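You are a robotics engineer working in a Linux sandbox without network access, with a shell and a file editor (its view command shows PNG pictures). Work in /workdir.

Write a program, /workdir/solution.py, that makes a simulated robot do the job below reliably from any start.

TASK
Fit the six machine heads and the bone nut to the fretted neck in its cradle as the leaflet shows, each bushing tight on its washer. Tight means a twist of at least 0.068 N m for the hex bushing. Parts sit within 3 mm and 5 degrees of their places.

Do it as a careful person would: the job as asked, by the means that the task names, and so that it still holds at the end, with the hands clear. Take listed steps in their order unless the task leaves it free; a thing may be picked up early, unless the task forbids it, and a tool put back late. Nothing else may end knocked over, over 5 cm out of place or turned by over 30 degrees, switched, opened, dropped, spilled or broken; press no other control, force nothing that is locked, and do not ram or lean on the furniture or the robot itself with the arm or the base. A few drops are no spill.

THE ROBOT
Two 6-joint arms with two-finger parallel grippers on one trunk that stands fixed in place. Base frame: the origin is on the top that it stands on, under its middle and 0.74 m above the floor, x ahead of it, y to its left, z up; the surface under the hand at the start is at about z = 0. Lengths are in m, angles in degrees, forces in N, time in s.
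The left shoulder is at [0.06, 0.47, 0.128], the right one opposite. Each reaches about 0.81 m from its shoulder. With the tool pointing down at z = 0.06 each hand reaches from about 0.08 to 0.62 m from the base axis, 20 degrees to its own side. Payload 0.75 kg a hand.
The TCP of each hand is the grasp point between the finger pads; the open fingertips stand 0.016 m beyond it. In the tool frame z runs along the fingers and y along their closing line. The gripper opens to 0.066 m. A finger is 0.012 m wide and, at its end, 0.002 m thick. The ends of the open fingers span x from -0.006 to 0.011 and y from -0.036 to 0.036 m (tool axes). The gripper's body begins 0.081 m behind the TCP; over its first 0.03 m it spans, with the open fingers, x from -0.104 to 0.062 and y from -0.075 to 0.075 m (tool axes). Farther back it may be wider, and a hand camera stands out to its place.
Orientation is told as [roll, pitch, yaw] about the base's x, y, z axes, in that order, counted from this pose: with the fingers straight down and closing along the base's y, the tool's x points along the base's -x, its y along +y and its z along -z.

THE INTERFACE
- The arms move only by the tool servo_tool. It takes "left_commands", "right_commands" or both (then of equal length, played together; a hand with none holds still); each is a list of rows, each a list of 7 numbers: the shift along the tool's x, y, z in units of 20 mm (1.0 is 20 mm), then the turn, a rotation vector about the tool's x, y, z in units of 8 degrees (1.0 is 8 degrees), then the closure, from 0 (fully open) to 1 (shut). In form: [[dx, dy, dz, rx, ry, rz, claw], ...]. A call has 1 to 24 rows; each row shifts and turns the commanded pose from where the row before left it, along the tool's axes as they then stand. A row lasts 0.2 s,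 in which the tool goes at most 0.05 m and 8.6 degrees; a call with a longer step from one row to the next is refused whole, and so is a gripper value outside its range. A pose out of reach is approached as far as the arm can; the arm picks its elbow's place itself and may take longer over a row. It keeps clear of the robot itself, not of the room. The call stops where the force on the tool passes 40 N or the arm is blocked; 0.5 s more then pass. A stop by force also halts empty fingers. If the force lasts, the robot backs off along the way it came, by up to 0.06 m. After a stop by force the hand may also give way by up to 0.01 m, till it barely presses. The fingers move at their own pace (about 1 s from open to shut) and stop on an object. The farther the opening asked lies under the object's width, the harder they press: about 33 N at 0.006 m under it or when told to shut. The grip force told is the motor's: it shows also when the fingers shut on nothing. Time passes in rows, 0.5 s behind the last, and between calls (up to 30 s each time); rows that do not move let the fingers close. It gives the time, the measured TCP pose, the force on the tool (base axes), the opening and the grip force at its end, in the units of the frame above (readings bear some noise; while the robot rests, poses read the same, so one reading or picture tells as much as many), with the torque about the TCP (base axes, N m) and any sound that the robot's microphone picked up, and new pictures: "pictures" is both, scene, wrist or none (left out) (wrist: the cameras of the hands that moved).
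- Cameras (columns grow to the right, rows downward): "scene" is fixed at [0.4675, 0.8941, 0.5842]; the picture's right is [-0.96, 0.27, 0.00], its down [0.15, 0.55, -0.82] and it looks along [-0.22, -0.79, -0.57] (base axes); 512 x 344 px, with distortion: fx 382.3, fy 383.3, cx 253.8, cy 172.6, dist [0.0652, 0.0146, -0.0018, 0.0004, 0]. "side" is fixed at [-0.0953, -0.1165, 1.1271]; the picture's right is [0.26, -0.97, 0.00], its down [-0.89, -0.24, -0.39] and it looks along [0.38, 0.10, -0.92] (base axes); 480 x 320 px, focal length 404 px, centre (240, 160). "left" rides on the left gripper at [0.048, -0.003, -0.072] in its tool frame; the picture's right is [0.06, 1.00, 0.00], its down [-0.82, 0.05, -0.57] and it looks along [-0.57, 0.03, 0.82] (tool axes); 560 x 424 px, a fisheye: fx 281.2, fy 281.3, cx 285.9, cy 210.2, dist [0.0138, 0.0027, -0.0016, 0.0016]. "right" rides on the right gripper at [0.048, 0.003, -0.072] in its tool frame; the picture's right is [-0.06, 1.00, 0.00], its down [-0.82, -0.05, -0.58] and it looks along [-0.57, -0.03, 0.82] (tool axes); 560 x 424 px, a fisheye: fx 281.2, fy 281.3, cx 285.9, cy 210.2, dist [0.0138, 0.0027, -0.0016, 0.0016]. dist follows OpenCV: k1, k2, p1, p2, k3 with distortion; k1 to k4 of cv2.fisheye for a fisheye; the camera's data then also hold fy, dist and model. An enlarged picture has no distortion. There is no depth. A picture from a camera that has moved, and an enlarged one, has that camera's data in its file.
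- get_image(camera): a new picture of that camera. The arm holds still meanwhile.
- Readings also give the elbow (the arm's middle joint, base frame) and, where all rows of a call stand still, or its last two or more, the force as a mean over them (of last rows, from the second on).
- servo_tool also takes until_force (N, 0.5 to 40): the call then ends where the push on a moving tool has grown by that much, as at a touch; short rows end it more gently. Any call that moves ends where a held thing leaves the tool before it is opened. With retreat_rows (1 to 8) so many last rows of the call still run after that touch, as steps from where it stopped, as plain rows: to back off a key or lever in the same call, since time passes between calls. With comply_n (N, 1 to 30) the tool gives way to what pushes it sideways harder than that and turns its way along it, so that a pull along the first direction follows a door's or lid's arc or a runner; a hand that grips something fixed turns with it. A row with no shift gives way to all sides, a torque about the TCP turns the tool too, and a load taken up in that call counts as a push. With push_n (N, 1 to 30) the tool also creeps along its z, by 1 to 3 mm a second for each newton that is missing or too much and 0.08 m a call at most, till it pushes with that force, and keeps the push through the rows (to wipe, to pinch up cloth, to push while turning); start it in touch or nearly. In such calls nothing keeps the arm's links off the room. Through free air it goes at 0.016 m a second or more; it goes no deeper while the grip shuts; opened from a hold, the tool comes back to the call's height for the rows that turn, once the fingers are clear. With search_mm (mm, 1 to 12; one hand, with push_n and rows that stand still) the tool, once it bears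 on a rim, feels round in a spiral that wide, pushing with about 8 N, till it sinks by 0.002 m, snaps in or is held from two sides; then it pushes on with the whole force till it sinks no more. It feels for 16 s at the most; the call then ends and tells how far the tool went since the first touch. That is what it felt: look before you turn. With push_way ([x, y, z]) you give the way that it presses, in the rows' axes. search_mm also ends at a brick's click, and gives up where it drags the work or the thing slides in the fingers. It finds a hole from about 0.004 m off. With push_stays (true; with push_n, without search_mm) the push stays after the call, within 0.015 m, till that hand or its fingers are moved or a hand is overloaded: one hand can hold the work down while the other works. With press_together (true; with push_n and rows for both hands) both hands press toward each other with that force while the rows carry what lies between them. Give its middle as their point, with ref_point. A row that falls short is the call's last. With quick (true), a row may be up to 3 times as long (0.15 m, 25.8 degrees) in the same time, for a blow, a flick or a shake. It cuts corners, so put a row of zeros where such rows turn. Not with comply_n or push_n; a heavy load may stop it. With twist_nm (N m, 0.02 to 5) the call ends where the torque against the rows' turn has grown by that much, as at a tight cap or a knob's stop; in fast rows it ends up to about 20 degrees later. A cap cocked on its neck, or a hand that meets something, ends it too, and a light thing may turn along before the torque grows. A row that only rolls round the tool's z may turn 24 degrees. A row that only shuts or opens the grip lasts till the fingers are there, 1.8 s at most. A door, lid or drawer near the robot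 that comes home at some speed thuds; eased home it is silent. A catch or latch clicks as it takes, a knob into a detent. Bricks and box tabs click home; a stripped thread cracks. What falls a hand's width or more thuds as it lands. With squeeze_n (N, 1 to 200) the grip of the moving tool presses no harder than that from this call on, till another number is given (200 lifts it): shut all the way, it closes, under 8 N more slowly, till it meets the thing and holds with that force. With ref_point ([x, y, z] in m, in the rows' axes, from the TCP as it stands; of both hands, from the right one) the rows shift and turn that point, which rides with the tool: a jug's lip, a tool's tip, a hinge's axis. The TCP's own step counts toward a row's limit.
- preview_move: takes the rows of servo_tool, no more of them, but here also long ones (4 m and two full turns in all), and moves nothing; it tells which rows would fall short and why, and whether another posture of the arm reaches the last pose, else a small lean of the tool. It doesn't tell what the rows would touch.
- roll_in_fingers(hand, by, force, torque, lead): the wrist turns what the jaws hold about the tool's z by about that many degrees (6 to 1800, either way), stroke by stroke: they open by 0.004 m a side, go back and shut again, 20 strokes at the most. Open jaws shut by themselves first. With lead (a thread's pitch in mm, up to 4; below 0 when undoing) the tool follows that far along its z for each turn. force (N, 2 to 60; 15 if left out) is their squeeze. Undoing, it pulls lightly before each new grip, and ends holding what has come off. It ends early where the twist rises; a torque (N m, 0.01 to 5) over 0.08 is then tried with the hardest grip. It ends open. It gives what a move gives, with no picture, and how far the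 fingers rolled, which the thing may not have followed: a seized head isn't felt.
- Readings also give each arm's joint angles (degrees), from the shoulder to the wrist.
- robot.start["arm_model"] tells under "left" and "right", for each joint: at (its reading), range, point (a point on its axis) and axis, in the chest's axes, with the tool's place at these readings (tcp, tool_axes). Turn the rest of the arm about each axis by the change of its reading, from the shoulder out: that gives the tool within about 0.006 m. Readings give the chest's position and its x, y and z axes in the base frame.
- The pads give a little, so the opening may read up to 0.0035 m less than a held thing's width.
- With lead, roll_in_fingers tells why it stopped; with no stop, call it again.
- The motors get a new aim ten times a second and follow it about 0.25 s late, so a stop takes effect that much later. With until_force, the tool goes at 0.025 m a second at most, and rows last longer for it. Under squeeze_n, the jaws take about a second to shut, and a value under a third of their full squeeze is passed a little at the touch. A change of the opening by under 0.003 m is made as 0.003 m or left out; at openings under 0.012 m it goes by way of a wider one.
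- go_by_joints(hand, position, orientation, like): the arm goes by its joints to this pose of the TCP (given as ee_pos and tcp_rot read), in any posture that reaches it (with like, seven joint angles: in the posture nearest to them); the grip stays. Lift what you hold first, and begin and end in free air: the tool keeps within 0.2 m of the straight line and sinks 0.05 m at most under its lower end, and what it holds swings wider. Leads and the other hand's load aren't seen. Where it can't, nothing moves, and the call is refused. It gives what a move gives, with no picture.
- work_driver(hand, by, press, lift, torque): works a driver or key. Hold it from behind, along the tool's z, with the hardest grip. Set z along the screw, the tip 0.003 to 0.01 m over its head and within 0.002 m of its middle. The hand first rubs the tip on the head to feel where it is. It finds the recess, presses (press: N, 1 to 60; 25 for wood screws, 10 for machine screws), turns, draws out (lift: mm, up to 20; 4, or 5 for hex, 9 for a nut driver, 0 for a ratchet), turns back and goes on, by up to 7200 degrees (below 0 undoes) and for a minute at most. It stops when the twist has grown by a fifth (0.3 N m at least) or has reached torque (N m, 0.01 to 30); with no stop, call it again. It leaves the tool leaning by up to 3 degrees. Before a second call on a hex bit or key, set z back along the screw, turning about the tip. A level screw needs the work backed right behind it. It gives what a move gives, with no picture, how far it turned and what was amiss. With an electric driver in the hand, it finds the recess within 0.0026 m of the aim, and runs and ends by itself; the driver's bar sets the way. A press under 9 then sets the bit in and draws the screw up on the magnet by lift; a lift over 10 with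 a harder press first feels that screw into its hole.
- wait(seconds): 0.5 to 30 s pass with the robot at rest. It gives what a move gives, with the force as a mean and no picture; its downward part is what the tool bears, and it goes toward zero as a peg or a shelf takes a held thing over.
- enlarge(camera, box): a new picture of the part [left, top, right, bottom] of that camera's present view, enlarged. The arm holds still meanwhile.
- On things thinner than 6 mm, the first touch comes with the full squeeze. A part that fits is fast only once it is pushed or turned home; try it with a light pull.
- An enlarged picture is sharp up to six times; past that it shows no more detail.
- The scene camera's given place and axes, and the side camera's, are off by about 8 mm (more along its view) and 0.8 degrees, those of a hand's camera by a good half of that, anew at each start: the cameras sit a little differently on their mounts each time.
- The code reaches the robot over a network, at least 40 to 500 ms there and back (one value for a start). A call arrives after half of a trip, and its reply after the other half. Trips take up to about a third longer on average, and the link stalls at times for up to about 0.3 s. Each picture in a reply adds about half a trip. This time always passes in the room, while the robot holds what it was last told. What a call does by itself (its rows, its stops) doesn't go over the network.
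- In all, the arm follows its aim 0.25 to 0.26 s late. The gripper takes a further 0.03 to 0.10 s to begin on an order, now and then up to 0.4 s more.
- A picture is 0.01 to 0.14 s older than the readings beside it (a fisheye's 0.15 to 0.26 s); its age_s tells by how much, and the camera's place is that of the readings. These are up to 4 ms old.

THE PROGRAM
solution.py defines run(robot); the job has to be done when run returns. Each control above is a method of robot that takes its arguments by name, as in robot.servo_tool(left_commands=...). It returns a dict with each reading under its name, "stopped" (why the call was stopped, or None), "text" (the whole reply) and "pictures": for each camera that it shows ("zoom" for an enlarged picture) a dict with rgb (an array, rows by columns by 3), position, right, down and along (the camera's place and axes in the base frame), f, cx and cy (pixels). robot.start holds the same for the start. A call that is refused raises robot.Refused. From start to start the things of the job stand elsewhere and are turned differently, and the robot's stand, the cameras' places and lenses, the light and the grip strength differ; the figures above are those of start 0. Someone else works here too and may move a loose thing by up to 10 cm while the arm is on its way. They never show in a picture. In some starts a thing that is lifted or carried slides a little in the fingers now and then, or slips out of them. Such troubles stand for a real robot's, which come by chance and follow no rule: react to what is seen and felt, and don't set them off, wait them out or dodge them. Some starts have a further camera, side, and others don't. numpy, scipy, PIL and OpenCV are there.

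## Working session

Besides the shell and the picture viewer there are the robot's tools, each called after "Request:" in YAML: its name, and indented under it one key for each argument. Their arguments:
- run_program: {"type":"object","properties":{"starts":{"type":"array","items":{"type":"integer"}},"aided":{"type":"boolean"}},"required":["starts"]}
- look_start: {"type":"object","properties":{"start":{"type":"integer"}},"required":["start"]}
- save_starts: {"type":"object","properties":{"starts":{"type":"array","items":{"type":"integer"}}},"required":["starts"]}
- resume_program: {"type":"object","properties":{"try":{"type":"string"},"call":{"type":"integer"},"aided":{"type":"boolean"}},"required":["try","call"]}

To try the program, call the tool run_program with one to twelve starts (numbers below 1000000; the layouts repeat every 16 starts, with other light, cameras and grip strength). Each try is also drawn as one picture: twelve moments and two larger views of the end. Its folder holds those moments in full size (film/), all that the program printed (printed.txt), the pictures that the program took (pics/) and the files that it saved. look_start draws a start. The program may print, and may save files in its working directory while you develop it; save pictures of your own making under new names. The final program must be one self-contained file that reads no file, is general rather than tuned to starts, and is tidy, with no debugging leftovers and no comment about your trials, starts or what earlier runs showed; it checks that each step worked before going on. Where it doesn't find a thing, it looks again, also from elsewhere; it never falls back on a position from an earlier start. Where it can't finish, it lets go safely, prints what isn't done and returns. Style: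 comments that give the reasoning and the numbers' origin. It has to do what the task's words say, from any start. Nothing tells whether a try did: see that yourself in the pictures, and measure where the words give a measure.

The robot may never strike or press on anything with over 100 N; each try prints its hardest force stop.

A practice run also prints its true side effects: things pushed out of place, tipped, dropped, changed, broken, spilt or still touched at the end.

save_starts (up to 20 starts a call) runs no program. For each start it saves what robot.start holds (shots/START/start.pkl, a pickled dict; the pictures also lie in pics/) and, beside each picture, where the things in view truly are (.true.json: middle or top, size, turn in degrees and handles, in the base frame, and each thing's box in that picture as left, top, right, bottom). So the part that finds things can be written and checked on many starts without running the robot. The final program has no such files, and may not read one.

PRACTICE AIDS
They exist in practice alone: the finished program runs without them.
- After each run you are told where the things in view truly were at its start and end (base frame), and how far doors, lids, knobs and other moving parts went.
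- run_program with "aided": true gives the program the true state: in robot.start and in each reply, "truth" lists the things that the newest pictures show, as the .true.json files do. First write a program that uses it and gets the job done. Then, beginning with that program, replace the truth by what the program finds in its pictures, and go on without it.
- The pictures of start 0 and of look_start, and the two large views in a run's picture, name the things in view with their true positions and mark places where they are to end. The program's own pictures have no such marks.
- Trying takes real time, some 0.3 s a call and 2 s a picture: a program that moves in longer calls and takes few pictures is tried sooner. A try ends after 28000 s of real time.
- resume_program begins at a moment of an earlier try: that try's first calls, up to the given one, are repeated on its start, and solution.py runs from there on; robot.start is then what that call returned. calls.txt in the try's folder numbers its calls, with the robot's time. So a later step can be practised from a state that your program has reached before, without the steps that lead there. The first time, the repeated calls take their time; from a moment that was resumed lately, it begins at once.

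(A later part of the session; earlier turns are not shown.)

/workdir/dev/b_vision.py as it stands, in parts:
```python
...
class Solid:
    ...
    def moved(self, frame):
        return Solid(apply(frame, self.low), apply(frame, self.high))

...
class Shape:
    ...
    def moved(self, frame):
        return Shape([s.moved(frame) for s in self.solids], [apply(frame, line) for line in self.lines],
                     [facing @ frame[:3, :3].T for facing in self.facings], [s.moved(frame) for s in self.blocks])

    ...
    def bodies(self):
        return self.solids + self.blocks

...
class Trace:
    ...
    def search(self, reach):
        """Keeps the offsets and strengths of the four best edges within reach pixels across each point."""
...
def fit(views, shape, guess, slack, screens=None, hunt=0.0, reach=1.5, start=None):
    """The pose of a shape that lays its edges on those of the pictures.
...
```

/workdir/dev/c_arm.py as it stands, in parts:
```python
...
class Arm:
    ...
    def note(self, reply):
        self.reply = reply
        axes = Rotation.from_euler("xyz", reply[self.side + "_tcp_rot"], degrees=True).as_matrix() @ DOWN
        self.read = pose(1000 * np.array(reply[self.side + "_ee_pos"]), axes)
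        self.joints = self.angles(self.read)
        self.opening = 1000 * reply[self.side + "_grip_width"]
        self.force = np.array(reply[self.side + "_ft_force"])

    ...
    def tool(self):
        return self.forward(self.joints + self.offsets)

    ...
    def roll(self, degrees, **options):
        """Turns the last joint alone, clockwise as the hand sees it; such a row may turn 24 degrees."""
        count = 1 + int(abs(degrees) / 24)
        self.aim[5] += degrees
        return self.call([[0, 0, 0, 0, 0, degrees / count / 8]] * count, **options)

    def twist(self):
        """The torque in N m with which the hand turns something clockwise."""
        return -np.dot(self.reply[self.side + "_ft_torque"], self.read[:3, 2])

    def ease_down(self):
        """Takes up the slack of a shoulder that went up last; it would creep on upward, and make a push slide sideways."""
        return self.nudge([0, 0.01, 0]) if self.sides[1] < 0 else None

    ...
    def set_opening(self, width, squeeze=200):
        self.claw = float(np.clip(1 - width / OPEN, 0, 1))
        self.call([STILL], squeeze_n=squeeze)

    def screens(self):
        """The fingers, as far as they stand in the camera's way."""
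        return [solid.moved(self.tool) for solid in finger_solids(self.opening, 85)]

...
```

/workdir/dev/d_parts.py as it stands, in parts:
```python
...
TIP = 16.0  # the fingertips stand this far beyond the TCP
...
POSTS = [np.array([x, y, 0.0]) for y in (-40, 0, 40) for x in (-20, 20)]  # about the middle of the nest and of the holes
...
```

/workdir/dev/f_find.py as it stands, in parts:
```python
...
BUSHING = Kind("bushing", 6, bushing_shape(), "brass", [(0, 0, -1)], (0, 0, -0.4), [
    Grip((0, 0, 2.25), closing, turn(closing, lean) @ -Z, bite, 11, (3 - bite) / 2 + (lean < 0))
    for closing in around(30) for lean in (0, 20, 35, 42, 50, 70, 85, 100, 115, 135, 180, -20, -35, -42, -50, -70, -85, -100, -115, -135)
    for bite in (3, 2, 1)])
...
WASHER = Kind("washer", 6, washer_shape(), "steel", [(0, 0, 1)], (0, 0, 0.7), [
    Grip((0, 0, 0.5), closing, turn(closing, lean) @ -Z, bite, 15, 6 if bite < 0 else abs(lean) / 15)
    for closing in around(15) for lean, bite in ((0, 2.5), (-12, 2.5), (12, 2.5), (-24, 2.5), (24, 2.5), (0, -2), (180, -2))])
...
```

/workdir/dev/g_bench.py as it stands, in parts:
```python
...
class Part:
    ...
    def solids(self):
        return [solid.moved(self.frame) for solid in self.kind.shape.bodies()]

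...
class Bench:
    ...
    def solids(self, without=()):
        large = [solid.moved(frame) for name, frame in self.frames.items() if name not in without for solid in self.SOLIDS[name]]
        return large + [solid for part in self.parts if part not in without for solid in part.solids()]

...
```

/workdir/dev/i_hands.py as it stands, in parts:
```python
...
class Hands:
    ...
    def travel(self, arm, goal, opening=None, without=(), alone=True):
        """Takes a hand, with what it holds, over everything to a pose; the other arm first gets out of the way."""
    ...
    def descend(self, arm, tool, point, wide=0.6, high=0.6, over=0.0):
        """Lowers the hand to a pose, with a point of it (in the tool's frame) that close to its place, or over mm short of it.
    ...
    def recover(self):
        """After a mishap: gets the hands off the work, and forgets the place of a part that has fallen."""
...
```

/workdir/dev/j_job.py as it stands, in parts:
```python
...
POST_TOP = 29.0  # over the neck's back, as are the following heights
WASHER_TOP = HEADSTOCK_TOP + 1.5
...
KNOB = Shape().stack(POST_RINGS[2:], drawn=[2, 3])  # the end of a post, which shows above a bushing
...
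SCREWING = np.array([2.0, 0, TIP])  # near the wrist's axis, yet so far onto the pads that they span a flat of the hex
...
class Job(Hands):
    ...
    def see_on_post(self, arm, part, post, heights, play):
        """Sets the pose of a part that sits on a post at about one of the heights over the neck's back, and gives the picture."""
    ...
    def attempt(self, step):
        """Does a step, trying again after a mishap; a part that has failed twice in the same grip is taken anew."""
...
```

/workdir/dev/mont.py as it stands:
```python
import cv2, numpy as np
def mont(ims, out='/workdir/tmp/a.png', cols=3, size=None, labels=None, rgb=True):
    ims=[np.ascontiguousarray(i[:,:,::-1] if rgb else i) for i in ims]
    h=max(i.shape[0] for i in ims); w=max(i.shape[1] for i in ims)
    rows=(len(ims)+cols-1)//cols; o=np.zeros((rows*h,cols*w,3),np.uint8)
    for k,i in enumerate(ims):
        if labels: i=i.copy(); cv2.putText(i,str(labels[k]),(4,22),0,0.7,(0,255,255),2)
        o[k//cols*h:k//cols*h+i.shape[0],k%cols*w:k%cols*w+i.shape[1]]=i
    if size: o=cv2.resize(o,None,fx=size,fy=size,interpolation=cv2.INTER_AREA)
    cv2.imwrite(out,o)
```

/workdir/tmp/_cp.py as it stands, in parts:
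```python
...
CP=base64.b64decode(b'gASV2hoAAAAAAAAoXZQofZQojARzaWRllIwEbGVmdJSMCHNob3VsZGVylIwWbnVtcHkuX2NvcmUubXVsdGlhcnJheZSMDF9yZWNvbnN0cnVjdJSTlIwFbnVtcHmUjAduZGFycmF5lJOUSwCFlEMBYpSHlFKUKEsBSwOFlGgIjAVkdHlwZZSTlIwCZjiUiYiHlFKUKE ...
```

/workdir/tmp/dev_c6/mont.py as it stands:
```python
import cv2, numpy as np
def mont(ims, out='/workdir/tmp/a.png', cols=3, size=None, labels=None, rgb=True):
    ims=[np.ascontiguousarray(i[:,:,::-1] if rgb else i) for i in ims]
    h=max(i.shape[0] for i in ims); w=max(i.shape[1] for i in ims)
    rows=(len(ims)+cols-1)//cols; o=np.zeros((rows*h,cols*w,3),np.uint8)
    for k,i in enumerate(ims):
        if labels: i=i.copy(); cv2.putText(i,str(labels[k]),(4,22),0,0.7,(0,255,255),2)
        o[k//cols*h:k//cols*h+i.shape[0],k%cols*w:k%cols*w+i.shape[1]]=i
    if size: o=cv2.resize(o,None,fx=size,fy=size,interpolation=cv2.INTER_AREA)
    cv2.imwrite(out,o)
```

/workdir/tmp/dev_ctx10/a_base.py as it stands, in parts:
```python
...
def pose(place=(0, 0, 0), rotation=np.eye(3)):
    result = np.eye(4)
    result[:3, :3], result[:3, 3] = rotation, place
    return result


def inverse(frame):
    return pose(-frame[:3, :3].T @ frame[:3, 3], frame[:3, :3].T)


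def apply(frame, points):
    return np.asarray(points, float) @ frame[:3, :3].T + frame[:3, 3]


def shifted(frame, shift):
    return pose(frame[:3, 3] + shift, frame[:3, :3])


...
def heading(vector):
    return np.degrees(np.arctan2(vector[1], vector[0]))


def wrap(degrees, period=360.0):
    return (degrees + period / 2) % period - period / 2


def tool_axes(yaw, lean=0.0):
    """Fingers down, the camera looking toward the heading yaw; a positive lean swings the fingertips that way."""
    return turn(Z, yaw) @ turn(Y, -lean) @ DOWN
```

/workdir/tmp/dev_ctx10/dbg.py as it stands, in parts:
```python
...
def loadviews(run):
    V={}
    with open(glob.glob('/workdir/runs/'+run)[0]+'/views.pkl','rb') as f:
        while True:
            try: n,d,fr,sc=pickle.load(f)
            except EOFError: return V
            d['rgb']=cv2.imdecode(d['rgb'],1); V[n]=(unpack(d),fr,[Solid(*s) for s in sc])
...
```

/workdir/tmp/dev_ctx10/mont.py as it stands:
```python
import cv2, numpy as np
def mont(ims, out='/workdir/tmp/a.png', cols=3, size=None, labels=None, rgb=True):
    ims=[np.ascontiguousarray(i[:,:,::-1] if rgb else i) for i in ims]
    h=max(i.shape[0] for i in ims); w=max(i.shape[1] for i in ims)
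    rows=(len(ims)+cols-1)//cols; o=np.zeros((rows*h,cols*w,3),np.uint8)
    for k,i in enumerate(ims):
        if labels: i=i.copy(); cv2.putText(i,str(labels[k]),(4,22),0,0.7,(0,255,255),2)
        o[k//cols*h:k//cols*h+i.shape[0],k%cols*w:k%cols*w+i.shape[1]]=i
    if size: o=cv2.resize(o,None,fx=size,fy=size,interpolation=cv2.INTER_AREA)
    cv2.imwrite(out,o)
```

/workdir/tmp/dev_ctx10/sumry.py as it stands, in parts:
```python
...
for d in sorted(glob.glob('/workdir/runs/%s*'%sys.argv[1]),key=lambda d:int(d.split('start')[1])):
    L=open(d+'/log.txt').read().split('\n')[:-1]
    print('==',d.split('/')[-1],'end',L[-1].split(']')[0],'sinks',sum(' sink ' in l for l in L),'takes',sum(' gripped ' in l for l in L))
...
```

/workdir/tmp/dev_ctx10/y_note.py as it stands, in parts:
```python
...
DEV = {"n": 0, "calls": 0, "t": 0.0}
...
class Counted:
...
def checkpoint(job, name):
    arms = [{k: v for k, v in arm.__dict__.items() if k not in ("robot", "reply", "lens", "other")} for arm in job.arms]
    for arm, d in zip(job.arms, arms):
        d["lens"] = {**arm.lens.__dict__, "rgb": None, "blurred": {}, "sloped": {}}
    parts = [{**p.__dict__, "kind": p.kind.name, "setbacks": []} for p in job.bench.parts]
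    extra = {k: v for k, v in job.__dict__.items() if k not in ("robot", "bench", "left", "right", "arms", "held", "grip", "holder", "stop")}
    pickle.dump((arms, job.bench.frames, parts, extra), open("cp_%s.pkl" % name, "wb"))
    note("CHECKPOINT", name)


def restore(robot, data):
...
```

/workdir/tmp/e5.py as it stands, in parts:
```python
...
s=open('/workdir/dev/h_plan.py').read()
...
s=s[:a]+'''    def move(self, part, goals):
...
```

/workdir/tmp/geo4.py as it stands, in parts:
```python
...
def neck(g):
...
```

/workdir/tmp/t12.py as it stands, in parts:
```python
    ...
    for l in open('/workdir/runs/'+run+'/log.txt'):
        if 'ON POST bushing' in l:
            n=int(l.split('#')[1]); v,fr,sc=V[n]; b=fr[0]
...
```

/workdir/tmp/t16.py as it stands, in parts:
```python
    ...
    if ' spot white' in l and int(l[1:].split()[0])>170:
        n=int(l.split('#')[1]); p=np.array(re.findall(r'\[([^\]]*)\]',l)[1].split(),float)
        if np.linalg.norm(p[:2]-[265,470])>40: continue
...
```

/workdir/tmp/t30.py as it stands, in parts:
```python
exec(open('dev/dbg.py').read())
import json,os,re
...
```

```bash
cd /workdir && cat > tmp/t50.py <<'EOF'
exec(open('dev/dbg.py').read())
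import re,os
rows=[]
for d in sorted(glob.glob('runs/03[27]_*')):
    run=os.path.basename(d); L=open(d+'/log.txt').read().split('\n'); V=None
    items=[]
    for i,l in enumerate(L):
        if 'ON POST bushing' in l and 'GAUGE' in L[i+1]:
            if V is None: V=loadviews(run)
            n=int(l.split('#')[-1]); m=int(L[i-1].split('#')[-1])
            view,fr,sc=V[n]; neck=V[m][1][0]
            off=apply(inverse(neck),fr[0][:3,3]); post=min(POSTS,key=lambda p:np.linalg.norm((p-off)[:2])); k=[np.array_equal(post,p) for p in POSTS].index(True)
            g=float(L[i+1].split('[')[-1].rstrip(']').split()[-1])
            bush=[s.moved(fr[0]) for s in BUSHING.shape.bodies()]
            w=fit([view],WASHER.shape,neck@pose(post+Z*14),(2,2,3,0.5,0.5,1),[sc[:2]+bush],hunt=2,reach=1)
            wo=apply(inverse(neck),w.frame[:3,3])-post
            mv=re.search(r'moved \[([^\]]*)\]',L[i-1]).group(1).split()
            # strokes that follow
            zs=[];j=i+2
            while j<len(L) and 'ON POST' not in L[j] and 'CHECKPOINT' not in L[j]:
                if '] stroke' in L[j]:
                    b=re.findall(r'\[([^\]]*)\]',L[j]); zs.append((float(b[-2].split()[-1]),float(b[-1].split()[-1])))
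                j+=1
            print(run,'post',k+1,'#%d'%n,'gauge %.2f'%g,'neck dz',mv[2],'cnt',L[i-1].split()[4],'washer %.2f %d'%(w.share,w.count),wo,'' if not zs else 'last3 min %.2f'%np.min(zs[-3:]),flush=True)
EOF
timeout 550 python3 tmp/t50.py > tmp/t50.txt; wc -l tmp/t50.txt; awk '{print}' tmp/t50.txt | cut -c5-130
```

```text
238 tmp/t50.txt
start102 post 1 #173 gauge 23.11 neck dz 0.44 cnt 224 washer 0.87 213 [-0.42  1.03 14.21] last3 min -0.80
start102 post 1 #175 gauge 15.53 neck dz 1.17 cnt 229 washer 0.85 143 [ 0.67 -0.36 13.67] 
start102 post 2 #193 gauge 21.31 neck dz 0.36 cnt 214 washer 0.87 175 [ 0.38  0.06 14.21] last3 min -0.65
start102 post 2 #195 gauge 15.24 neck dz 0.53 cnt 226 washer 0.88 147 [ 0.33  0.03 13.98] 
start102 post 3 #206 gauge 21.32 neck dz 0.36 cnt 174 washer 0.85 180 [-0.45 -0.56 14.41] last3 min -0.70
start102 post 3 #208 gauge 15.63 neck dz 1.28 cnt 183 washer 0.82 149 [ 1.13 -0.02 13.16] 
start102 post 4 #215 gauge 21.31 neck dz 0.24 cnt 241 washer 0.88 165 [ 0.39 -0.08 14.51] last3 min -0.77
start102 post 4 #217 gauge 15.34 neck dz 0.22 cnt 233 washer 0.85 151 [ 0.24 -0.14 14.39] 
start102 post 5 #226 gauge 21.34 neck dz 0.61 cnt 124 washer 0.81 153 [ 0.12  0.3  14.  ] last3 min -0.40
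start102 post 5 #228 gauge 15.36 neck dz -0.24 cnt 126 washer 0.81 147 [-0.21  0.28 14.18] 
start102 post 6 #237 gauge 21.33 neck dz 0.63 cnt 161 washer 0.87 172 [ 0.85  0.5  14.29] last3 min -1.15
start102 post 6 #239 gauge 15.45 neck dz 0.31 cnt 153 washer 0.83 147 [ 0.51 -0.11 14.34] 
start103 post 1 #158 gauge 23.10 neck dz 1.26 cnt 213 washer 0.83 140 [ 1.61 -1.34 13.61] last3 min -0.70
start103 post 1 #160 gauge 15.44 neck dz 0.7 cnt 217 washer 0.84 155 [ 0.13 -0.24 14.16] 
start103 post 2 #169 gauge 21.32 neck dz 0.46 cnt 206 washer 0.88 156 [ 0.38 -0.54 14.36] last3 min -0.30
start103 post 2 #171 gauge 15.24 neck dz 0.55 cnt 216 washer 0.85 161 [ 0.21 -0.5  14.74] 
start103 post 3 #180 gauge 21.31 neck dz 0.34 cnt 178 washer 0.88 189 [ 0.45  0.06 14.54] last3 min -0.61
start103 post 3 #182 gauge 15.44 neck dz 0.61 cnt 191 washer 0.86 154 [ 0.09  0.32 14.17] 
start103 post 4 #191 gauge 21.32 neck dz 0.04 cnt 222 washer 0.88 180 [-0.29  0.21 14.86] last3 min -0.87
start103 post 4 #193 gauge 15.20 neck dz 0.33 cnt 228 washer 0.84 162 [-0.12 -0.31 14.63] 
start103 post 5 #202 gauge 21.47 neck dz 2.64 cnt 113 washer 0.85 177 [ 0.96 -0.06 13.22] last3 min -1.12
start103 post 5 #204 gauge 15.55 neck dz 1.63 cnt 121 washer 0.85 149 [ 0.66  0.09 13.78] 
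start103 post 6 #211 gauge 21.31 neck dz 0.5 cnt 151 washer 0.87 172 [ 0.63  0.45 14.46] last3 min -0.38
start103 post 6 #213 gauge 15.46 neck dz 0.74 cnt 154 washer 0.85 153 [ 0.36  0.21 14.52] 
start105 post 1 #167 gauge 21.35 neck dz 0.29 cnt 210 washer 0.88 172 [ 0.94  0.46 14.3 ] last3 min -0.79
start105 post 1 #169 gauge 15.63 neck dz 1.36 cnt 217 washer 0.84 142 [ 0.62 -0.58 13.14] 
start105 post 2 #176 gauge 21.34 neck dz 0.03 cnt 211 washer 0.87 169 [ 0.51 -0.37 14.38] last3 min -0.34
start105 post 2 #178 gauge 15.26 neck dz 0.01 cnt 222 washer 0.84 148 [ 0.47 -0.27 14.41] 
start105 post 3 #188 gauge 21.36 neck dz 0.73 cnt 181 washer 0.85 172 [-0.12  0.08 13.83] last3 min -0.10
start105 post 3 #190 gauge 15.42 neck dz 0.93 cnt 194 washer 0.82 146 [ 0.75 -1.02 14.93] 
start105 post 4 #201 gauge 21.31 neck dz -0.14 cnt 251 washer 0.86 158 [ 0.14 -0.49 14.64] last3 min -0.55
start105 post 4 #203 gauge 15.19 neck dz 0.06 cnt 234 washer 0.82 149 [ 0.43  0.04 14.9 ] 
start105 post 5 #212 gauge 21.38 neck dz 0.66 cnt 122 washer 0.82 171 [-0.53 -0.28 13.91] last3 min -0.43
start105 post 5 #214 gauge 15.36 neck dz 0.23 cnt 120 washer 0.81 147 [-0.11  0.17 13.99] 
start105 post 6 #221 gauge 21.36 neck dz 0.08 cnt 151 washer 0.84 170 [ 0.78 -0.11 14.47] last3 min -0.57
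start105 post 6 #223 gauge 15.43 neck dz 0.14 cnt 157 washer 0.84 150 [ 0.65 -0.04 14.89] 
start108 post 1 #167 gauge 21.34 neck dz -0.06 cnt 235 washer 0.84 149 [ 0.48 -0.61 13.86] last3 min 0.13
start108 post 1 #169 gauge 15.40 neck dz -0.35 cnt 229 washer 0.84 150 [ 0.13 -0.66 13.97] 
start108 post 2 #176 gauge 21.27 neck dz -1.64 cnt 219 washer 0.85 173 [ 0.05 -0.23 15.39] last3 min -0.28
start108 post 2 #178 gauge 15.29 neck dz -0.93 cnt 225 washer 0.80 156 [ 0.22 -0.19 14.75] 
start108 post 3 #187 gauge 21.33 neck dz -0.55 cnt 194 washer 0.84 167 [ 0.34  0.07 14.37] last3 min -0.82
start108 post 3 #189 gauge 15.37 neck dz -0.71 cnt 203 washer 0.80 150 [ 0.5  -0.37 14.41] 
start108 post 4 #196 gauge 21.32 neck dz -0.56 cnt 245 washer 0.83 185 [ 0.18  0.64 14.68] last3 min -0.33
start108 post 4 #198 gauge 15.33 neck dz -1.03 cnt 253 washer 0.83 148 [ 0.36 -0.22 14.93] 
start108 post 5 #207 gauge 21.40 neck dz 0.57 cnt 132 washer 0.83 173 [-0.14  0.52 13.39] last3 min -0.92
start108 post 5 #209 gauge 15.43 neck dz -0.58 cnt 135 washer 0.81 149 [ 0.29 -0.25 14.19] 
start108 post 6 #218 gauge 21.34 neck dz -0.47 cnt 157 washer 0.84 166 [ 0.37  0.04 14.4 ] last3 min -0.67
start108 post 6 #220 gauge 15.51 neck dz -0.65 cnt 165 washer 0.81 152 [ 0.37  0.21 14.61] 
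start109 post 1 #155 gauge 21.43 neck dz 1.47 cnt 220 washer 0.83 177 [ 0.21 -0.1  13.94] last3 min -0.67
start109 post 1 #157 gauge 15.49 neck dz 1.17 cnt 218 washer 0.81 157 [ 0.34 -0.22 14.21] 
start109 post 2 #166 gauge 21.32 neck dz 0.78 cnt 205 washer 0.86 175 [ 0.1   0.35 14.45] last3 min -1.17
start109 post 2 #168 gauge 15.41 neck dz 0.84 cnt 214 washer 0.83 149 [ 0.2  -0.07 14.39] last3 min -0.12
start109 post 2 #170 gauge 15.25 neck dz 0.89 cnt 213 washer 0.83 144 [ 0.24 -0.21 14.31] 
start109 post 3 #177 gauge 21.34 neck dz 0.94 cnt 189 washer 0.85 168 [ 0.14  0.31 14.66] last3 min -0.17
start109 post 3 #179 gauge 15.35 neck dz 0.98 cnt 184 washer 0.83 153 [ 0.13 -0.13 14.61] 
start109 post 4 #188 gauge 21.32 neck dz 0.49 cnt 229 washer 0.85 174 [ 0.18 -0.76 14.73] last3 min -0.42
start109 post 4 #190 gauge 15.23 neck dz 0.45 cnt 232 washer 0.85 157 [ 0.26 -0.4  14.45] 
start109 post 5 #197 gauge 21.46 neck dz 2.82 cnt 117 washer 0.81 164 [ 0.69  0.23 13.11] last3 min -0.95
start109 post 5 #199 gauge 15.69 neck dz 1.52 cnt 119 washer 0.81 155 [ 0.6   0.1  13.67] last3 min -0.00
start109 post 5 #201 gauge 15.59 neck dz 1.57 cnt 125 washer 0.83 146 [ 0.54  0.11 13.34] 
start109 post 6 #208 gauge 21.35 neck dz 0.64 cnt 152 washer 0.85 177 [ 0.08  0.19 14.44] last3 min -1.33
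start109 post 6 #210 gauge 15.57 neck dz 0.37 cnt 151 washer 0.81 155 [-0.33  0.14 13.8 ] 
start40 post 1 #182 gauge 21.37 neck dz 0.39 cnt 206 washer 0.87 149 [ 0.96 -0.11 14.17] last3 min 0.02
start40 post 1 #184 gauge 15.35 neck dz -0.1 cnt 215 washer 0.85 150 [ 0.26 -0.17 14.37] 
start40 post 2 #191 gauge 21.33 neck dz -0.18 cnt 213 washer 0.87 148 [ 0.26 -0.43 14.55] last3 min -0.91
start40 post 2 #193 gauge 15.26 neck dz 0.06 cnt 218 washer 0.81 149 [ 0.12 -0.73 14.41] 
start40 post 3 #200 gauge 21.35 neck dz -0.07 cnt 182 washer 0.85 147 [ 0.99 -0.76 14.  ] last3 min -0.86
start40 post 3 #202 gauge 15.45 neck dz 0.6 cnt 191 washer 0.81 152 [ 0.36 -0.43 14.56] 
start40 post 4 #211 gauge 21.33 neck dz -0.46 cnt 219 washer 0.86 171 [ 0.52  0.23 14.82] last3 min -0.69
start40 post 4 #213 gauge 15.36 neck dz -0.55 cnt 239 washer 0.83 148 [ 0.3  -0.22 14.6 ] 
start40 post 5 #222 gauge 21.40 neck dz 0.52 cnt 111 washer 0.84 159 [-0.    0.18 13.69] last3 min -0.18
start40 post 5 #224 gauge 15.47 neck dz 0.67 cnt 124 washer 0.81 151 [ 0.27 -0.16 13.88] 
start40 post 6 #231 gauge 21.32 neck dz 1.25 cnt 147 washer 0.86 175 [-0.11 -0.26 13.16] last3 min -0.45
start40 post 6 #233 gauge 15.45 neck dz 0.12 cnt 150 washer 0.78 154 [ 0.2  -0.09 14.19] 
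start43 post 1 #169 gauge 21.30 neck dz -0.37 cnt 205 washer 0.88 165 [-0.25  0.32 14.16] last3 min -0.69
start43 post 1 #171 gauge 15.26 neck dz -0.95 cnt 219 washer 0.86 139 [-0.67 -0.44 14.54] 
start43 post 2 #182 gauge 21.32 neck dz -0.35 cnt 210 washer 0.89 152 [ 0.33 -0.39 14.34] last3 min -1.01
start43 post 2 #184 gauge 15.19 neck dz -0.37 cnt 221 washer 0.86 145 [-0.08 -0.45 14.09] 
start43 post 3 #193 gauge 21.37 neck dz -0.15 cnt 185 washer 0.87 161 [-0.16 -0.19 13.94] last3 min -0.95
start43 post 3 #195 gauge 15.34 neck dz -0.15 cnt 189 washer 0.84 141 [ 0.48 -0.06 14.06] 
start43 post 4 #202 gauge 21.33 neck dz -0.55 cnt 246 washer 0.89 163 [ 0.15 -0.12 14.25] last3 min -0.55
start43 post 4 #204 gauge 15.29 neck dz -0.47 cnt 235 washer 0.86 141 [ 0.14  0.05 13.86] 
start43 post 5 #211 gauge 21.39 neck dz 0.05 cnt 111 washer 0.86 154 [-0.44  0.24 13.91] last3 min -1.40
start43 post 5 #213 gauge 15.29 neck dz -0.47 cnt 120 washer 0.84 147 [-0.34 -0.1  14.28] 
start43 post 6 #220 gauge 21.34 neck dz -0.55 cnt 151 washer 0.88 160 [ 0.69 -0.37 14.75] last3 min -1.87
start43 post 6 #222 gauge 15.51 neck dz -0.51 cnt 162 washer 0.85 143 [ 0.5  -0.46 14.36] 
start96 post 1 #167 gauge 21.43 neck dz 0.2 cnt 242 washer 0.86 155 [ 0.43 -0.32 13.49] last3 min -1.19
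start96 post 1 #169 gauge 15.36 neck dz -0.41 cnt 241 washer 0.86 150 [ 0.37 -0.58 13.97] 
start96 post 2 #176 gauge 21.25 neck dz -0.45 cnt 198 washer 0.88 169 [-0.33 -0.22 14.73] last3 min -1.08
start96 post 2 #178 gauge 15.22 neck dz -0.44 cnt 205 washer 0.86 150 [ 0.42 -0.52 14.06] 
start96 post 3 #187 gauge 21.46 neck dz 0.58 cnt 196 washer 0.86 168 [ 0.49 -0.09 13.18] last3 min -0.70
start96 post 3 #189 gauge 15.56 neck dz 0.13 cnt 190 washer 0.82 146 [ 0.27 -0.11 13.53] 
start96 post 4 #198 gauge 21.31 neck dz -0.33 cnt 219 washer 0.87 151 [ 0.49 -1.09 14.5 ] last3 min -0.29
start96 post 4 #200 gauge 15.21 neck dz -0.44 cnt 212 washer 0.84 156 [ 0.27 -0.58 14.33] 
start96 post 5 #207 gauge 21.34 neck dz -0.31 cnt 141 washer 0.87 151 [ 0.3  -1.35 14.06] last3 min -0.71
start96 post 5 #209 gauge 15.62 neck dz 0.64 cnt 141 washer 0.80 150 [ 0.95 -0.35 13.07] 
start96 post 6 #216 gauge 21.36 neck dz -0.36 cnt 137 washer 0.86 175 [-0.44  0.08 14.41] last3 min -0.28
start96 post 6 #218 gauge 15.51 neck dz -0.53 cnt 137 washer 0.84 158 [-0.07 -0.17 14.39] 
start97 post 1 #158 gauge 21.31 neck dz -0.31 cnt 224 washer 0.86 167 [ 0.07 -0.44 14.01] last3 min -0.78
start97 post 1 #160 gauge 15.46 neck dz -0.51 cnt 232 washer 0.83 141 [ 0.59 -0.22 14.1 ] 
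start97 post 2 #169 gauge 21.32 neck dz -0.58 cnt 215 washer 0.85 161 [ 0.06  0.02 14.3 ] last3 min -0.48
start97 post 2 #171 gauge 15.28 neck dz -0.43 cnt 220 washer 0.82 157 [ 0.05 -0.05 14.17] 
start97 post 3 #178 gauge 21.35 neck dz -0.37 cnt 192 washer 0.83 188 [-0.36 -0.04 14.13] last3 min -0.38
start97 post 3 #180 gauge 15.40 neck dz -0.4 cnt 198 washer 0.81 157 [ 0.07 -0.04 14.2 ] 
start97 post 4 #187 gauge 21.33 neck dz -0.49 cnt 233 washer 0.83 178 [-0.18 -0.15 14.49] last3 min -0.83
start97 post 4 #189 gauge 15.34 neck dz -0.49 cnt 244 washer 0.81 156 [ 0.45  0.02 14.62] 
start97 post 5 #196 gauge 21.24 neck dz -1.28 cnt 119 washer 0.85 172 [-0.22 -0.47 15.23] last3 min -0.37
start97 post 5 #198 gauge 15.27 neck dz -0.89 cnt 124 washer 0.78 150 [-0.31 -0.16 14.42] 
start97 post 6 #207 gauge 22.92 neck dz -1. cnt 158 washer 0.83 216 [-0.95 -0.65 15.17] last3 min -0.05
start97 post 6 #209 gauge 15.43 neck dz -0.09 cnt 164 washer 0.79 150 [-0.08  0.04 14.12] 
start106 post 1 #156 gauge 21.39 neck dz 0.74 cnt 215 washer 0.84 191 [-0.32 -0.12 14.07] last3 min -1.32
start106 post 1 #158 gauge 15.41 neck dz 0.71 cnt 223 washer 0.81 147 [ 0.27 -0.29 14.21] 
start106 post 2 #165 gauge 21.33 neck dz 0.35 cnt 213 washer 0.84 178 [-0.19  0.18 14.43] last3 min -0.61
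start106 post 2 #167 gauge 15.21 neck dz 0.21 cnt 216 washer 0.80 154 [ 0.19 -0.17 14.61] 
start106 post 3 #176 gauge 21.34 neck dz 0.1 cnt 183 washer 0.80 157 [ 0.58 -0.48 14.74] last3 min -0.43
start106 post 3 #178 gauge 15.44 neck dz -0.05 cnt 199 washer 0.80 151 [ 0.22 -0.62 14.54] 
start106 post 4 #187 gauge 21.34 neck dz 0.31 cnt 233 washer 0.83 186 [-0.14  0.25 14.76] last3 min -0.43
start106 post 4 #189 gauge 15.37 neck dz 0.15 cnt 245 washer 0.76 156 [ 0.15 -0.15 15.03] 
start106 post 5 #196 gauge 21.47 neck dz 1.57 cnt 134 washer 0.78 185 [-0.03  0.15 13.37] last3 min -1.91
start106 post 5 #198 gauge 15.57 neck dz 0.87 cnt 132 washer 0.75 156 [ 0.35  0.25 14.14] 
start106 post 6 #210 gauge 21.35 neck dz 0.67 cnt 147 washer 0.81 175 [ 0.45 -0.46 14.7 ] last3 min -0.10
start106 post 6 #212 gauge 15.47 neck dz 0.7 cnt 153 washer 0.73 152 [ 0.27  0.14 14.43] 
start128 post 1 #163 gauge 21.38 neck dz 0.38 cnt 220 washer 0.84 176 [ 0.42 -0.22 13.81] last3 min -1.44
start128 post 1 #165 gauge 15.49 neck dz -0.23 cnt 227 washer 0.82 148 [ 0.46 -0.42 14.25] 
start128 post 2 #174 gauge 21.28 neck dz -1.04 cnt 215 washer 0.88 178 [ 0.24  0.34 15.07] last3 min -0.42
start128 post 2 #176 gauge 15.22 neck dz -0.46 cnt 224 washer 0.80 157 [ 0.02 -0.   14.57] 
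start128 post 3 #183 gauge 21.35 neck dz -0.05 cnt 197 washer 0.86 186 [-0.41  0.06 14.01] last3 min -0.85
start128 post 3 #185 gauge 15.30 neck dz -0.36 cnt 198 washer 0.80 151 [ 0.18  0.17 14.3 ] 
start128 post 4 #192 gauge 21.32 neck dz -0.53 cnt 229 washer 0.86 159 [-0.23 -0.17 14.78] last3 min -0.61
start128 post 4 #194 gauge 15.25 neck dz -0.65 cnt 244 washer 0.83 157 [-0.08  0.13 14.71] 
start128 post 5 #201 gauge 21.42 neck dz 0.53 cnt 120 washer 0.81 177 [ 0.31  0.53 13.54] last3 min -0.65
start128 post 5 #203 gauge 15.61 neck dz 0.53 cnt 132 washer 0.81 156 [ 0.84  0.17 13.64] 
start128 post 6 #212 gauge 21.36 neck dz -0.33 cnt 155 washer 0.85 176 [ 0.66  0.37 14.46] last3 min -0.84
start128 post 6 #214 gauge 15.44 neck dz -0.49 cnt 159 washer 0.79 149 [ 0.24  0.43 14.8 ] 
start130 post 1 #156 gauge 21.37 neck dz 1.22 cnt 228 washer 0.84 173 [ 0.23 -0.06 13.42] last3 min -1.23
start130 post 1 #158 gauge 15.63 neck dz 1.25 cnt 238 washer 0.84 149 [ 0.24 -0.39 13.96] 
start130 post 2 #167 gauge 21.31 neck dz 0.34 cnt 225 washer 0.83 156 [ 0.11 -0.18 14.78] last3 min -0.52
start130 post 2 #169 gauge 15.44 neck dz 0.26 cnt 233 washer 0.82 141 [ 0.91  0.06 14.55] 
start130 post 3 #178 gauge 21.34 neck dz 0.65 cnt 191 washer 0.83 151 [ 0.36 -0.81 13.96] last3 min -0.73
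start130 post 3 #180 gauge 15.53 neck dz 0.63 cnt 195 washer 0.78 146 [ 0.05 -0.18 14.45] 
start130 post 4 #187 gauge 21.28 neck dz -0.02 cnt 250 washer 0.84 179 [-0.44  0.53 14.76] last3 min -0.11
start130 post 4 #189 gauge 15.27 neck dz 5.23 cnt 273 washer 0.25 115 [ 3.55 -3.49 11.18] 
start130 post 5 #198 gauge 21.75 neck dz 4.18 cnt 129 washer 0.80 152 [-0.67 -0.59 15.67] last3 min -0.64
start130 post 5 #200 gauge 15.51 neck dz 1.87 cnt 137 washer 0.83 148 [-0.16 -0.3  14.92] last3 min -0.30
start130 post 5 #202 gauge 15.17 neck dz 1.19 cnt 143 washer 0.79 135 [ 0.1  -0.43 15.37] 
start130 post 6 #212 gauge 21.49 neck dz 3.09 cnt 170 washer 0.81 161 [-0.17 -0.08 14.04] last3 min 0.16
start130 post 6 #214 gauge 15.62 neck dz 3.41 cnt 172 washer 0.83 144 [ 0.24 -0.16 14.07] 
start131 post 1 #155 gauge 21.34 neck dz -0.17 cnt 223 washer 0.85 175 [-0.31  0.57 14.27] last3 min -0.30
start131 post 1 #157 gauge 15.47 neck dz 0.26 cnt 237 washer 0.83 141 [ 0.19 -0.69 13.84] 
start131 post 2 #166 gauge 21.29 neck dz 0.07 cnt 218 washer 0.86 150 [ 0.82 -0.59 14.86] last3 min -0.92
start131 post 2 #168 gauge 15.27 neck dz 0.29 cnt 234 washer 0.84 151 [ 0.04 -0.05 14.18] 
start131 post 3 #177 gauge 21.42 neck dz 1.2 cnt 192 washer 0.82 183 [ 0.14  0.2  13.25] last3 min -0.37
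start131 post 3 #179 gauge 15.57 neck dz 0.33 cnt 200 washer 0.86 146 [ 0.53 -0.49 13.75] 
start131 post 4 #186 gauge 21.32 neck dz 0.03 cnt 254 washer 0.86 170 [-0.   -0.42 14.84] last3 min -0.51
start131 post 4 #188 gauge 15.36 neck dz -0.18 cnt 260 washer 0.84 152 [ 0.16 -0.14 14.85] 
start131 post 5 #198 gauge 21.54 neck dz 2.06 cnt 128 washer 0.82 158 [ 1.96 -0.07 12.15] last3 min 0.07
start131 post 5 #200 gauge 15.57 neck dz 0.46 cnt 140 washer 0.83 150 [ 0.28 -0.04 13.7 ] 
start131 post 6 #209 gauge 21.39 neck dz 0.49 cnt 163 washer 0.84 175 [ 0.45  0.   14.12] last3 min -0.96
start131 post 6 #211 gauge 15.54 neck dz 0.22 cnt 169 washer 0.81 142 [ 0.76 -0.17 14.2 ] 
start132 post 1 #161 gauge 21.43 neck dz 0.27 cnt 245 washer 0.84 157 [ 0.27 -1.27 13.18] last3 min -0.70
start132 post 1 #163 gauge 15.42 neck dz -0.42 cnt 222 washer 0.83 158 [ 0.2  -0.77 14.02] 
start132 post 2 #170 gauge 21.30 neck dz -0.35 cnt 215 washer 0.86 146 [ 0.64 -0.57 14.35] last3 min -1.09
start132 post 2 #172 gauge 15.20 neck dz -0.8 cnt 217 washer 0.84 153 [ 0.13 -0.37 15.09] 
start132 post 3 #179 gauge 21.30 neck dz -0.56 cnt 200 washer 0.84 182 [-0.1  -0.43 14.22] last3 min -0.41
start132 post 3 #181 gauge 22.95 neck dz -1.41 cnt 203 washer 0.79 149 [ 1.03 -1.86 17.59] last3 min -0.49
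start132 post 3 #183 gauge 15.30 neck dz -1.42 cnt 193 washer 0.81 156 [ 0.36 -0.48 15.53] last3 min -0.63
start132 post 3 #185 gauge 15.31 neck dz -0.85 cnt 187 washer 0.79 150 [ 0.32 -0.2  14.39] 
start132 post 4 #192 gauge 21.28 neck dz -0.36 cnt 241 washer 0.85 153 [ 0.05 -0.38 14.63] last3 min -1.08
start132 post 4 #194 gauge 15.14 neck dz -0.78 cnt 234 washer 0.83 154 [ 0.55 -0.45 15.58] 
start132 post 5 #203 gauge 21.37 neck dz 0.26 cnt 117 washer 0.83 169 [ 0.64 -0.05 13.47] last3 min -0.39
start132 post 5 #205 gauge 15.44 neck dz -0.22 cnt 125 washer 0.81 149 [ 0.66 -0.05 13.7 ] 
start132 post 6 #218 gauge 21.37 neck dz 0.03 cnt 164 washer 0.85 172 [ 0.2  -0.55 14.04] last3 min -0.80
start132 post 6 #220 gauge 15.46 neck dz -0.27 cnt 158 washer 0.82 155 [ 0.45  0.29 14.53] 
start133 post 1 #174 gauge 21.40 neck dz 0.18 cnt 221 washer 0.85 179 [ 0.25  0.31 13.84] last3 min -1.44
start133 post 1 #176 gauge 15.47 neck dz -0.29 cnt 227 washer 0.82 143 [-0.32 -0.03 13.88] 
start133 post 2 #183 gauge 21.32 neck dz -0.19 cnt 217 washer 0.88 195 [-0.19  0.27 14.5 ] last3 min -0.75
start133 post 2 #185 gauge 15.26 neck dz -0.24 cnt 225 washer 0.85 145 [ 0.24 -0.05 14.18] 
start133 post 3 #192 gauge 21.34 neck dz 0.2 cnt 190 washer 0.85 154 [ 0.16 -0.37 13.72] last3 min -0.82
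start133 post 3 #194 gauge 15.36 neck dz -0.26 cnt 197 washer 0.85 151 [ 0.25 -0.55 14.33] 
start133 post 4 #203 gauge 21.33 neck dz -0.22 cnt 262 washer 0.85 153 [ 0.54 -0.08 14.54] last3 min -0.70
start133 post 4 #205 gauge 15.33 neck dz -0.17 cnt 253 washer 0.85 152 [ 0.22 -0.06 14.61] 
start133 post 5 #212 gauge 21.36 neck dz 0.35 cnt 136 washer 0.84 176 [ 0.25  0.2  13.79] last3 min -1.12
start133 post 5 #214 gauge 15.46 neck dz -0.19 cnt 134 washer 0.84 149 [ 0.13 -0.08 13.86] 
start133 post 6 #221 gauge 21.38 neck dz 1.6 cnt 170 washer 0.87 179 [-0.22 -0.07 12.61] last3 min -1.05
start133 post 6 #223 gauge 15.46 neck dz 0.53 cnt 168 washer 0.84 151 [ 0.25 -0.03 13.91] 
start134 post 1 #162 gauge 21.35 neck dz -0.83 cnt 265 washer 0.88 174 [ 0.77 -0.92 14.43] last3 min -0.38
start134 post 1 #164 gauge 15.48 neck dz -0.6 cnt 224 washer 0.88 151 [ 0.52  0.01 13.54] 
start134 post 2 #173 gauge 21.29 neck dz -0.93 cnt 218 washer 0.89 159 [ 0.19  0.12 14.57] last3 min -0.46
start134 post 2 #175 gauge 15.27 neck dz -0.35 cnt 220 washer 0.90 147 [ 0.18 -0.16 13.72] 
start134 post 3 #184 gauge 21.39 neck dz 0.23 cnt 173 washer 0.85 169 [ 0.21 -0.42 13.65] last3 min -0.55
start134 post 3 #186 gauge 15.45 neck dz -0.08 cnt 175 washer 0.85 149 [ 0.21 -0.13 13.59] 
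start134 post 4 #195 gauge 21.31 neck dz -0.8 cnt 232 washer 0.88 144 [ 0.07 -0.88 14.3 ] last3 min -0.45
start134 post 4 #197 gauge 15.26 neck dz -0.51 cnt 241 washer 0.83 139 [-0.09 -0.43 13.92] 
start134 post 5 #206 gauge 23.07 neck dz 0.36 cnt 124 washer 0.84 149 [ 1.82 -0.66 13.29] last3 min -0.26
start134 post 5 #208 gauge 15.55 neck dz -0.14 cnt 131 washer 0.81 149 [ 0.89 -0.07 13.54] 
start134 post 6 #217 gauge 21.34 neck dz -0.32 cnt 146 washer 0.86 173 [-0.05  0.1  13.78] last3 min -0.51
start134 post 6 #219 gauge 15.49 neck dz -0.68 cnt 163 washer 0.85 150 [ 0.2   0.11 14.29] 
start136 post 1 #161 gauge 21.43 neck dz 1.05 cnt 221 washer 0.83 149 [ 0.91 -0.61 13.25] last3 min -1.14
start136 post 1 #163 gauge 15.37 neck dz -0.19 cnt 228 washer 0.81 153 [ 0.12 -0.65 14.95] 
start136 post 2 #183 gauge 21.32 neck dz -0.15 cnt 213 washer 0.82 173 [ 0.19 -0.55 14.35] last3 min -0.90
start136 post 2 #185 gauge 15.39 neck dz -0.22 cnt 214 washer 0.77 146 [ 0.07 -0.51 14.33] 
start139 post 1 #164 gauge 21.34 neck dz -0.38 cnt 220 washer 0.84 159 [ 0.24 -0.72 13.92] last3 min -0.77
start139 post 1 #166 gauge 15.55 neck dz 0.22 cnt 229 washer 0.82 141 [ 0.31 -0.73 14.57] 
start139 post 2 #173 gauge 21.29 neck dz -0.45 cnt 224 washer 0.84 165 [ 0.28 -0.12 14.15] last3 min -0.39
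start139 post 2 #175 gauge 15.22 neck dz -0.4 cnt 223 washer 0.86 148 [-0.1  -0.13 14.02] 
start139 post 3 #184 gauge 21.34 neck dz -0.4 cnt 188 washer 0.84 176 [-0.22  0.45 14.09] last3 min -0.46
start139 post 3 #186 gauge 15.54 neck dz 0.08 cnt 194 washer 0.79 150 [-0.13  0.16 13.99] 
start139 post 4 #193 gauge 21.30 neck dz -1. cnt 242 washer 0.84 180 [-0.63 -0.1  14.9 ] last3 min -0.29
start139 post 4 #195 gauge 15.35 neck dz -0.71 cnt 250 washer 0.78 139 [ 0.44  0.28 14.37] 
start139 post 5 #202 gauge 21.26 neck dz -0.85 cnt 129 washer 0.83 176 [-0.25 -0.82 14.9 ] last3 min -0.11
start139 post 5 #204 gauge 15.44 neck dz -0.16 cnt 135 washer 0.76 142 [ 0.12 -0.14 13.83] 
start139 post 6 #211 gauge 21.32 neck dz -0.28 cnt 158 washer 0.84 171 [ 0.04 -0.6  14.37] last3 min -0.67
start139 post 6 #213 gauge 15.40 neck dz -0.57 cnt 159 washer 0.80 144 [ 0.44  0.14 14.26] 
start142 post 1 #165 gauge 21.36 neck dz -0.33 cnt 213 washer 0.85 183 [-0.55  0.41 13.95] last3 min -0.90
start142 post 1 #167 gauge 15.43 neck dz -0.98 cnt 231 washer 0.85 147 [-0.19  0.26 14.38] 
start142 post 2 #176 gauge 21.31 neck dz -0.57 cnt 213 washer 0.87 214 [-0.28  0.64 14.41] last3 min -0.95
start142 post 2 #178 gauge 15.25 neck dz -0.66 cnt 227 washer 0.85 154 [ 0.04  0.08 14.29] 
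start142 post 3 #187 gauge 21.36 neck dz -0.19 cnt 202 washer 0.84 179 [-0.21  0.34 13.82] last3 min -1.13
start142 post 3 #189 gauge 15.44 neck dz -0.24 cnt 199 washer 0.83 150 [ 0.12 -0.29 14.14] 
start142 post 4 #198 gauge 21.30 neck dz -0.64 cnt 236 washer 0.85 183 [-0.39  0.16 14.67] last3 min -0.66
start142 post 4 #200 gauge 15.29 neck dz -0.49 cnt 243 washer 0.84 157 [-0.03  0.01 14.36] 
start142 post 5 #207 gauge 21.39 neck dz 0.26 cnt 127 washer 0.82 179 [ 0.04 -0.3  13.99] last3 min -0.49
start142 post 5 #209 gauge 15.42 neck dz -0.81 cnt 136 washer 0.84 156 [-0.44 -0.46 14.58] last3 min 0.05
start142 post 5 #211 gauge 15.54 neck dz -0.05 cnt 138 washer 0.83 150 [-0.48 -0.05 13.85] 
start142 post 6 #218 gauge 21.34 neck dz 0.12 cnt 154 washer 0.84 180 [ 0.06  0.23 13.62] last3 min -1.04
start142 post 6 #220 gauge 15.36 neck dz -0.22 cnt 156 washer 0.83 158 [-0.1  -0.05 13.9 ] 
start97 post 1 #162 gauge 21.35 neck dz 0.05 cnt 221 washer 0.85 179 [ 0.25  0.16 13.88] last3 min -0.77
start97 post 1 #164 gauge 15.41 neck dz -0.18 cnt 226 washer 0.84 155 [ 0.02 -0.53 14.08] 
start97 post 2 #171 gauge 21.32 neck dz 0.14 cnt 216 washer 0.83 174 [ 0.11 -0.25 14.04] last3 min -0.87
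start97 post 2 #173 gauge 15.32 neck dz 0.05 cnt 222 washer 0.82 155 [ 0.24 -0.24 13.93] 
start97 post 3 #180 gauge 21.35 neck dz -0.2 cnt 178 washer 0.86 168 [ 0.23  0.47 14.25] last3 min -0.78
start97 post 3 #182 gauge 15.35 neck dz -0.07 cnt 196 washer 0.81 146 [-0.28 -0.01 14.18] 
start97 post 4 #189 gauge 21.30 neck dz -0.17 cnt 241 washer 0.84 180 [ 0.04  0.16 14.45] last3 min -0.68
start97 post 4 #191 gauge 15.21 neck dz -0.46 cnt 238 washer 0.81 148 [ 0.19  0.04 14.47] 
start97 post 5 #200 gauge 21.28 neck dz -0.95 cnt 124 washer 0.84 163 [-0.42 -0.53 14.85] last3 min -0.32
start97 post 5 #202 gauge 15.18 neck dz -0.69 cnt 136 washer 0.32 146 [ 1.92 -3.47 11.39] 
start97 post 6 #209 gauge 23.11 neck dz 0.22 cnt 161 washer 0.82 145 [ 1.17 -0.79 13.85] last3 min -0.94
start97 post 6 #211 gauge 15.46 neck dz 0.3 cnt 161 washer 0.80 148 [ 0.18 -0.46 13.82] 
```

```bash
cd /workdir && cat res.sh tmp/from.py; grep -h "CHECKPOINT 1[34]" runs/037_start97/log.txt runs/037_start106/log.txt runs/037_start131/log.txt; grep -h "twists" runs/03[27]_*/log.txt | sed 's/.*\[//; s/\].*//' | awk '{m=0; for(i=1;i<=NF;i++) if($i>m) m=$i; printf "%.2f\n", m}' | sort | uniq -c | tr '\n' ';'
```

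```text
#!/bin/bash
# res.sh RUN CHECKPOINT exp.py : solution.py with the checkpoint embedded as CP
cd /workdir; python3 -c "
import base64,sys
print('\nimport base64\nCP=base64.b64decode(%r)'%base64.b64encode(open('runs/$1/cp_$2.pkl','rb').read()))" > tmp/_cp.py
cat dev/[a-y]_*.py tmp/_cp.py $3 > solution.py; python3 -c "import ast;ast.parse(open('solution.py').read())"; grep "CHECKPOINT $2\$" runs/$1/log.txt


def run(robot):
    dev_run(restore(Counted(robot), CP), DONE + 1)
[521 691] CHECKPOINT 13
[616 835] CHECKPOINT 14
[464 810] CHECKPOINT 13
[550 990] CHECKPOINT 14
[497 695] CHECKPOINT 13
[590 859] CHECKPOINT 14
      1 0.05;      1 0.06;      3 0.07;      2 0.10;      1 0.11;      6 0.15;     23 0.16;     25 0.17;     20 0.18;     21 0.19;      6 0.20;      9 0.21;      2 0.22;      2 0.23;      1 0.24;      1 0.29;      1 0.30;
```

```bash
cd /workdir && cat > tmp/exp2.py <<'EOF'


def run(robot):
    job = restore(Counted(robot), CP)
    DEV["arms"] = job.arms
    arm = job.left

    def look(post, part, hover):
        job.travel(arm, hover, 22, [part])
        view, neck = job.see_on_post(arm, part, post, np.arange(WASHER_TOP, 20, 2), 0.3)
        w = fit([view], WASHER.shape, neck @ pose(post + Z * 14), (2, 2, 3, 0.5, 0.5, 1), [arm.screens() + part.solids()], hunt=2, reach=1)
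        rise = apply(inverse(neck), w.frame[:3, 3])[2] - 14 if w.share > 0.6 else 0
        knob = fit([view], KNOB, shifted(neck, Z * rise) @ pose(post), (2, 2, 0.3, 0.3, 0.3, 0.3), hunt=2, reach=1).frame
        note("WASHER", w.share, rise, "neck z", neck[2, 3])
        return w.share > 0.6, apply(knob, Z * WASHER_TOP)

    def grab(part, seat, level):
        back = wrap(heading(arm.tool[:3, 0]) - heading(part.frame[:3, 0]), 60)
        arm.roll(back)
        tips = seat + Z * level
        job.descend(arm, shifted(arm.tool, tips - apply(arm.tool, SCREWING)), SCREWING, 0.8, 0.4)
        before = apply(arm.tool, SCREWING) - seat
        arm.set_opening(0)
        arm.ease_down()
        note("GRAB", level, before, apply(arm.tool, SCREWING) - seat, arm.opening, arm.force)

    def over_torque(part, seat):
        grab(part, seat, 3.0)
        for angle in (-100, 160, -120, 140):
            arm.roll(angle)
            note("ROLL", angle, arm.twist(), arm.opening, apply(arm.tool, SCREWING) - seat)

    def low(level):
        def test(part, seat):
            grab(part, seat, level)
            for angle in (-120, 100):
                arm.roll(angle)
                note("ROLL", angle, arm.twist(), arm.opening, apply(arm.tool, SCREWING) - seat)
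        return test

    tests = [("torque", over_torque)] * 4 + [("low %.1f" % z, low(z)) for z in (0.8, 0.4, 0.0, 0.0, -0.4, -0.4, -0.8, -0.8, -1.2, -1.2)] + [("torque", over_torque)] * 3
    k = 0
    for name, test in tests:
        post = POSTS[k]
        neck = job.bench.frames["neck"]
        part = min((p for p in job.bench.parts if p.kind is BUSHING), key=lambda p: np.linalg.norm((p.frame[:3, 3] - apply(neck, post))[:2]))
        hover = pose(apply(neck, post + Z * (POST_TOP + TIP + 9)), neck[:3, :3] @ tool_axes(heading(apply(neck, post) - arm.shoulder)))
        try:
            there, seat = look(post, part, hover)
            if not there:
                note("GONE before", name)
                print("gone before", name, "post", k + 1)
                k += 1
                if k > 2:
                    break
                job.attempt(functools.partial(job.fit_bushing, POSTS[k]))
                continue
            note("TEST", name)
            test(part, seat)
            arm.set_opening(22)
            job.rise(arm, 14)
        except Mishap as m:
            note("MISHAP", m)
            arm.set_opening(22)
            job.recover()
    print("end")
EOF
./res.sh 037_start97 14 tmp/exp2.py
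```

```text
[616 835] CHECKPOINT 14
```

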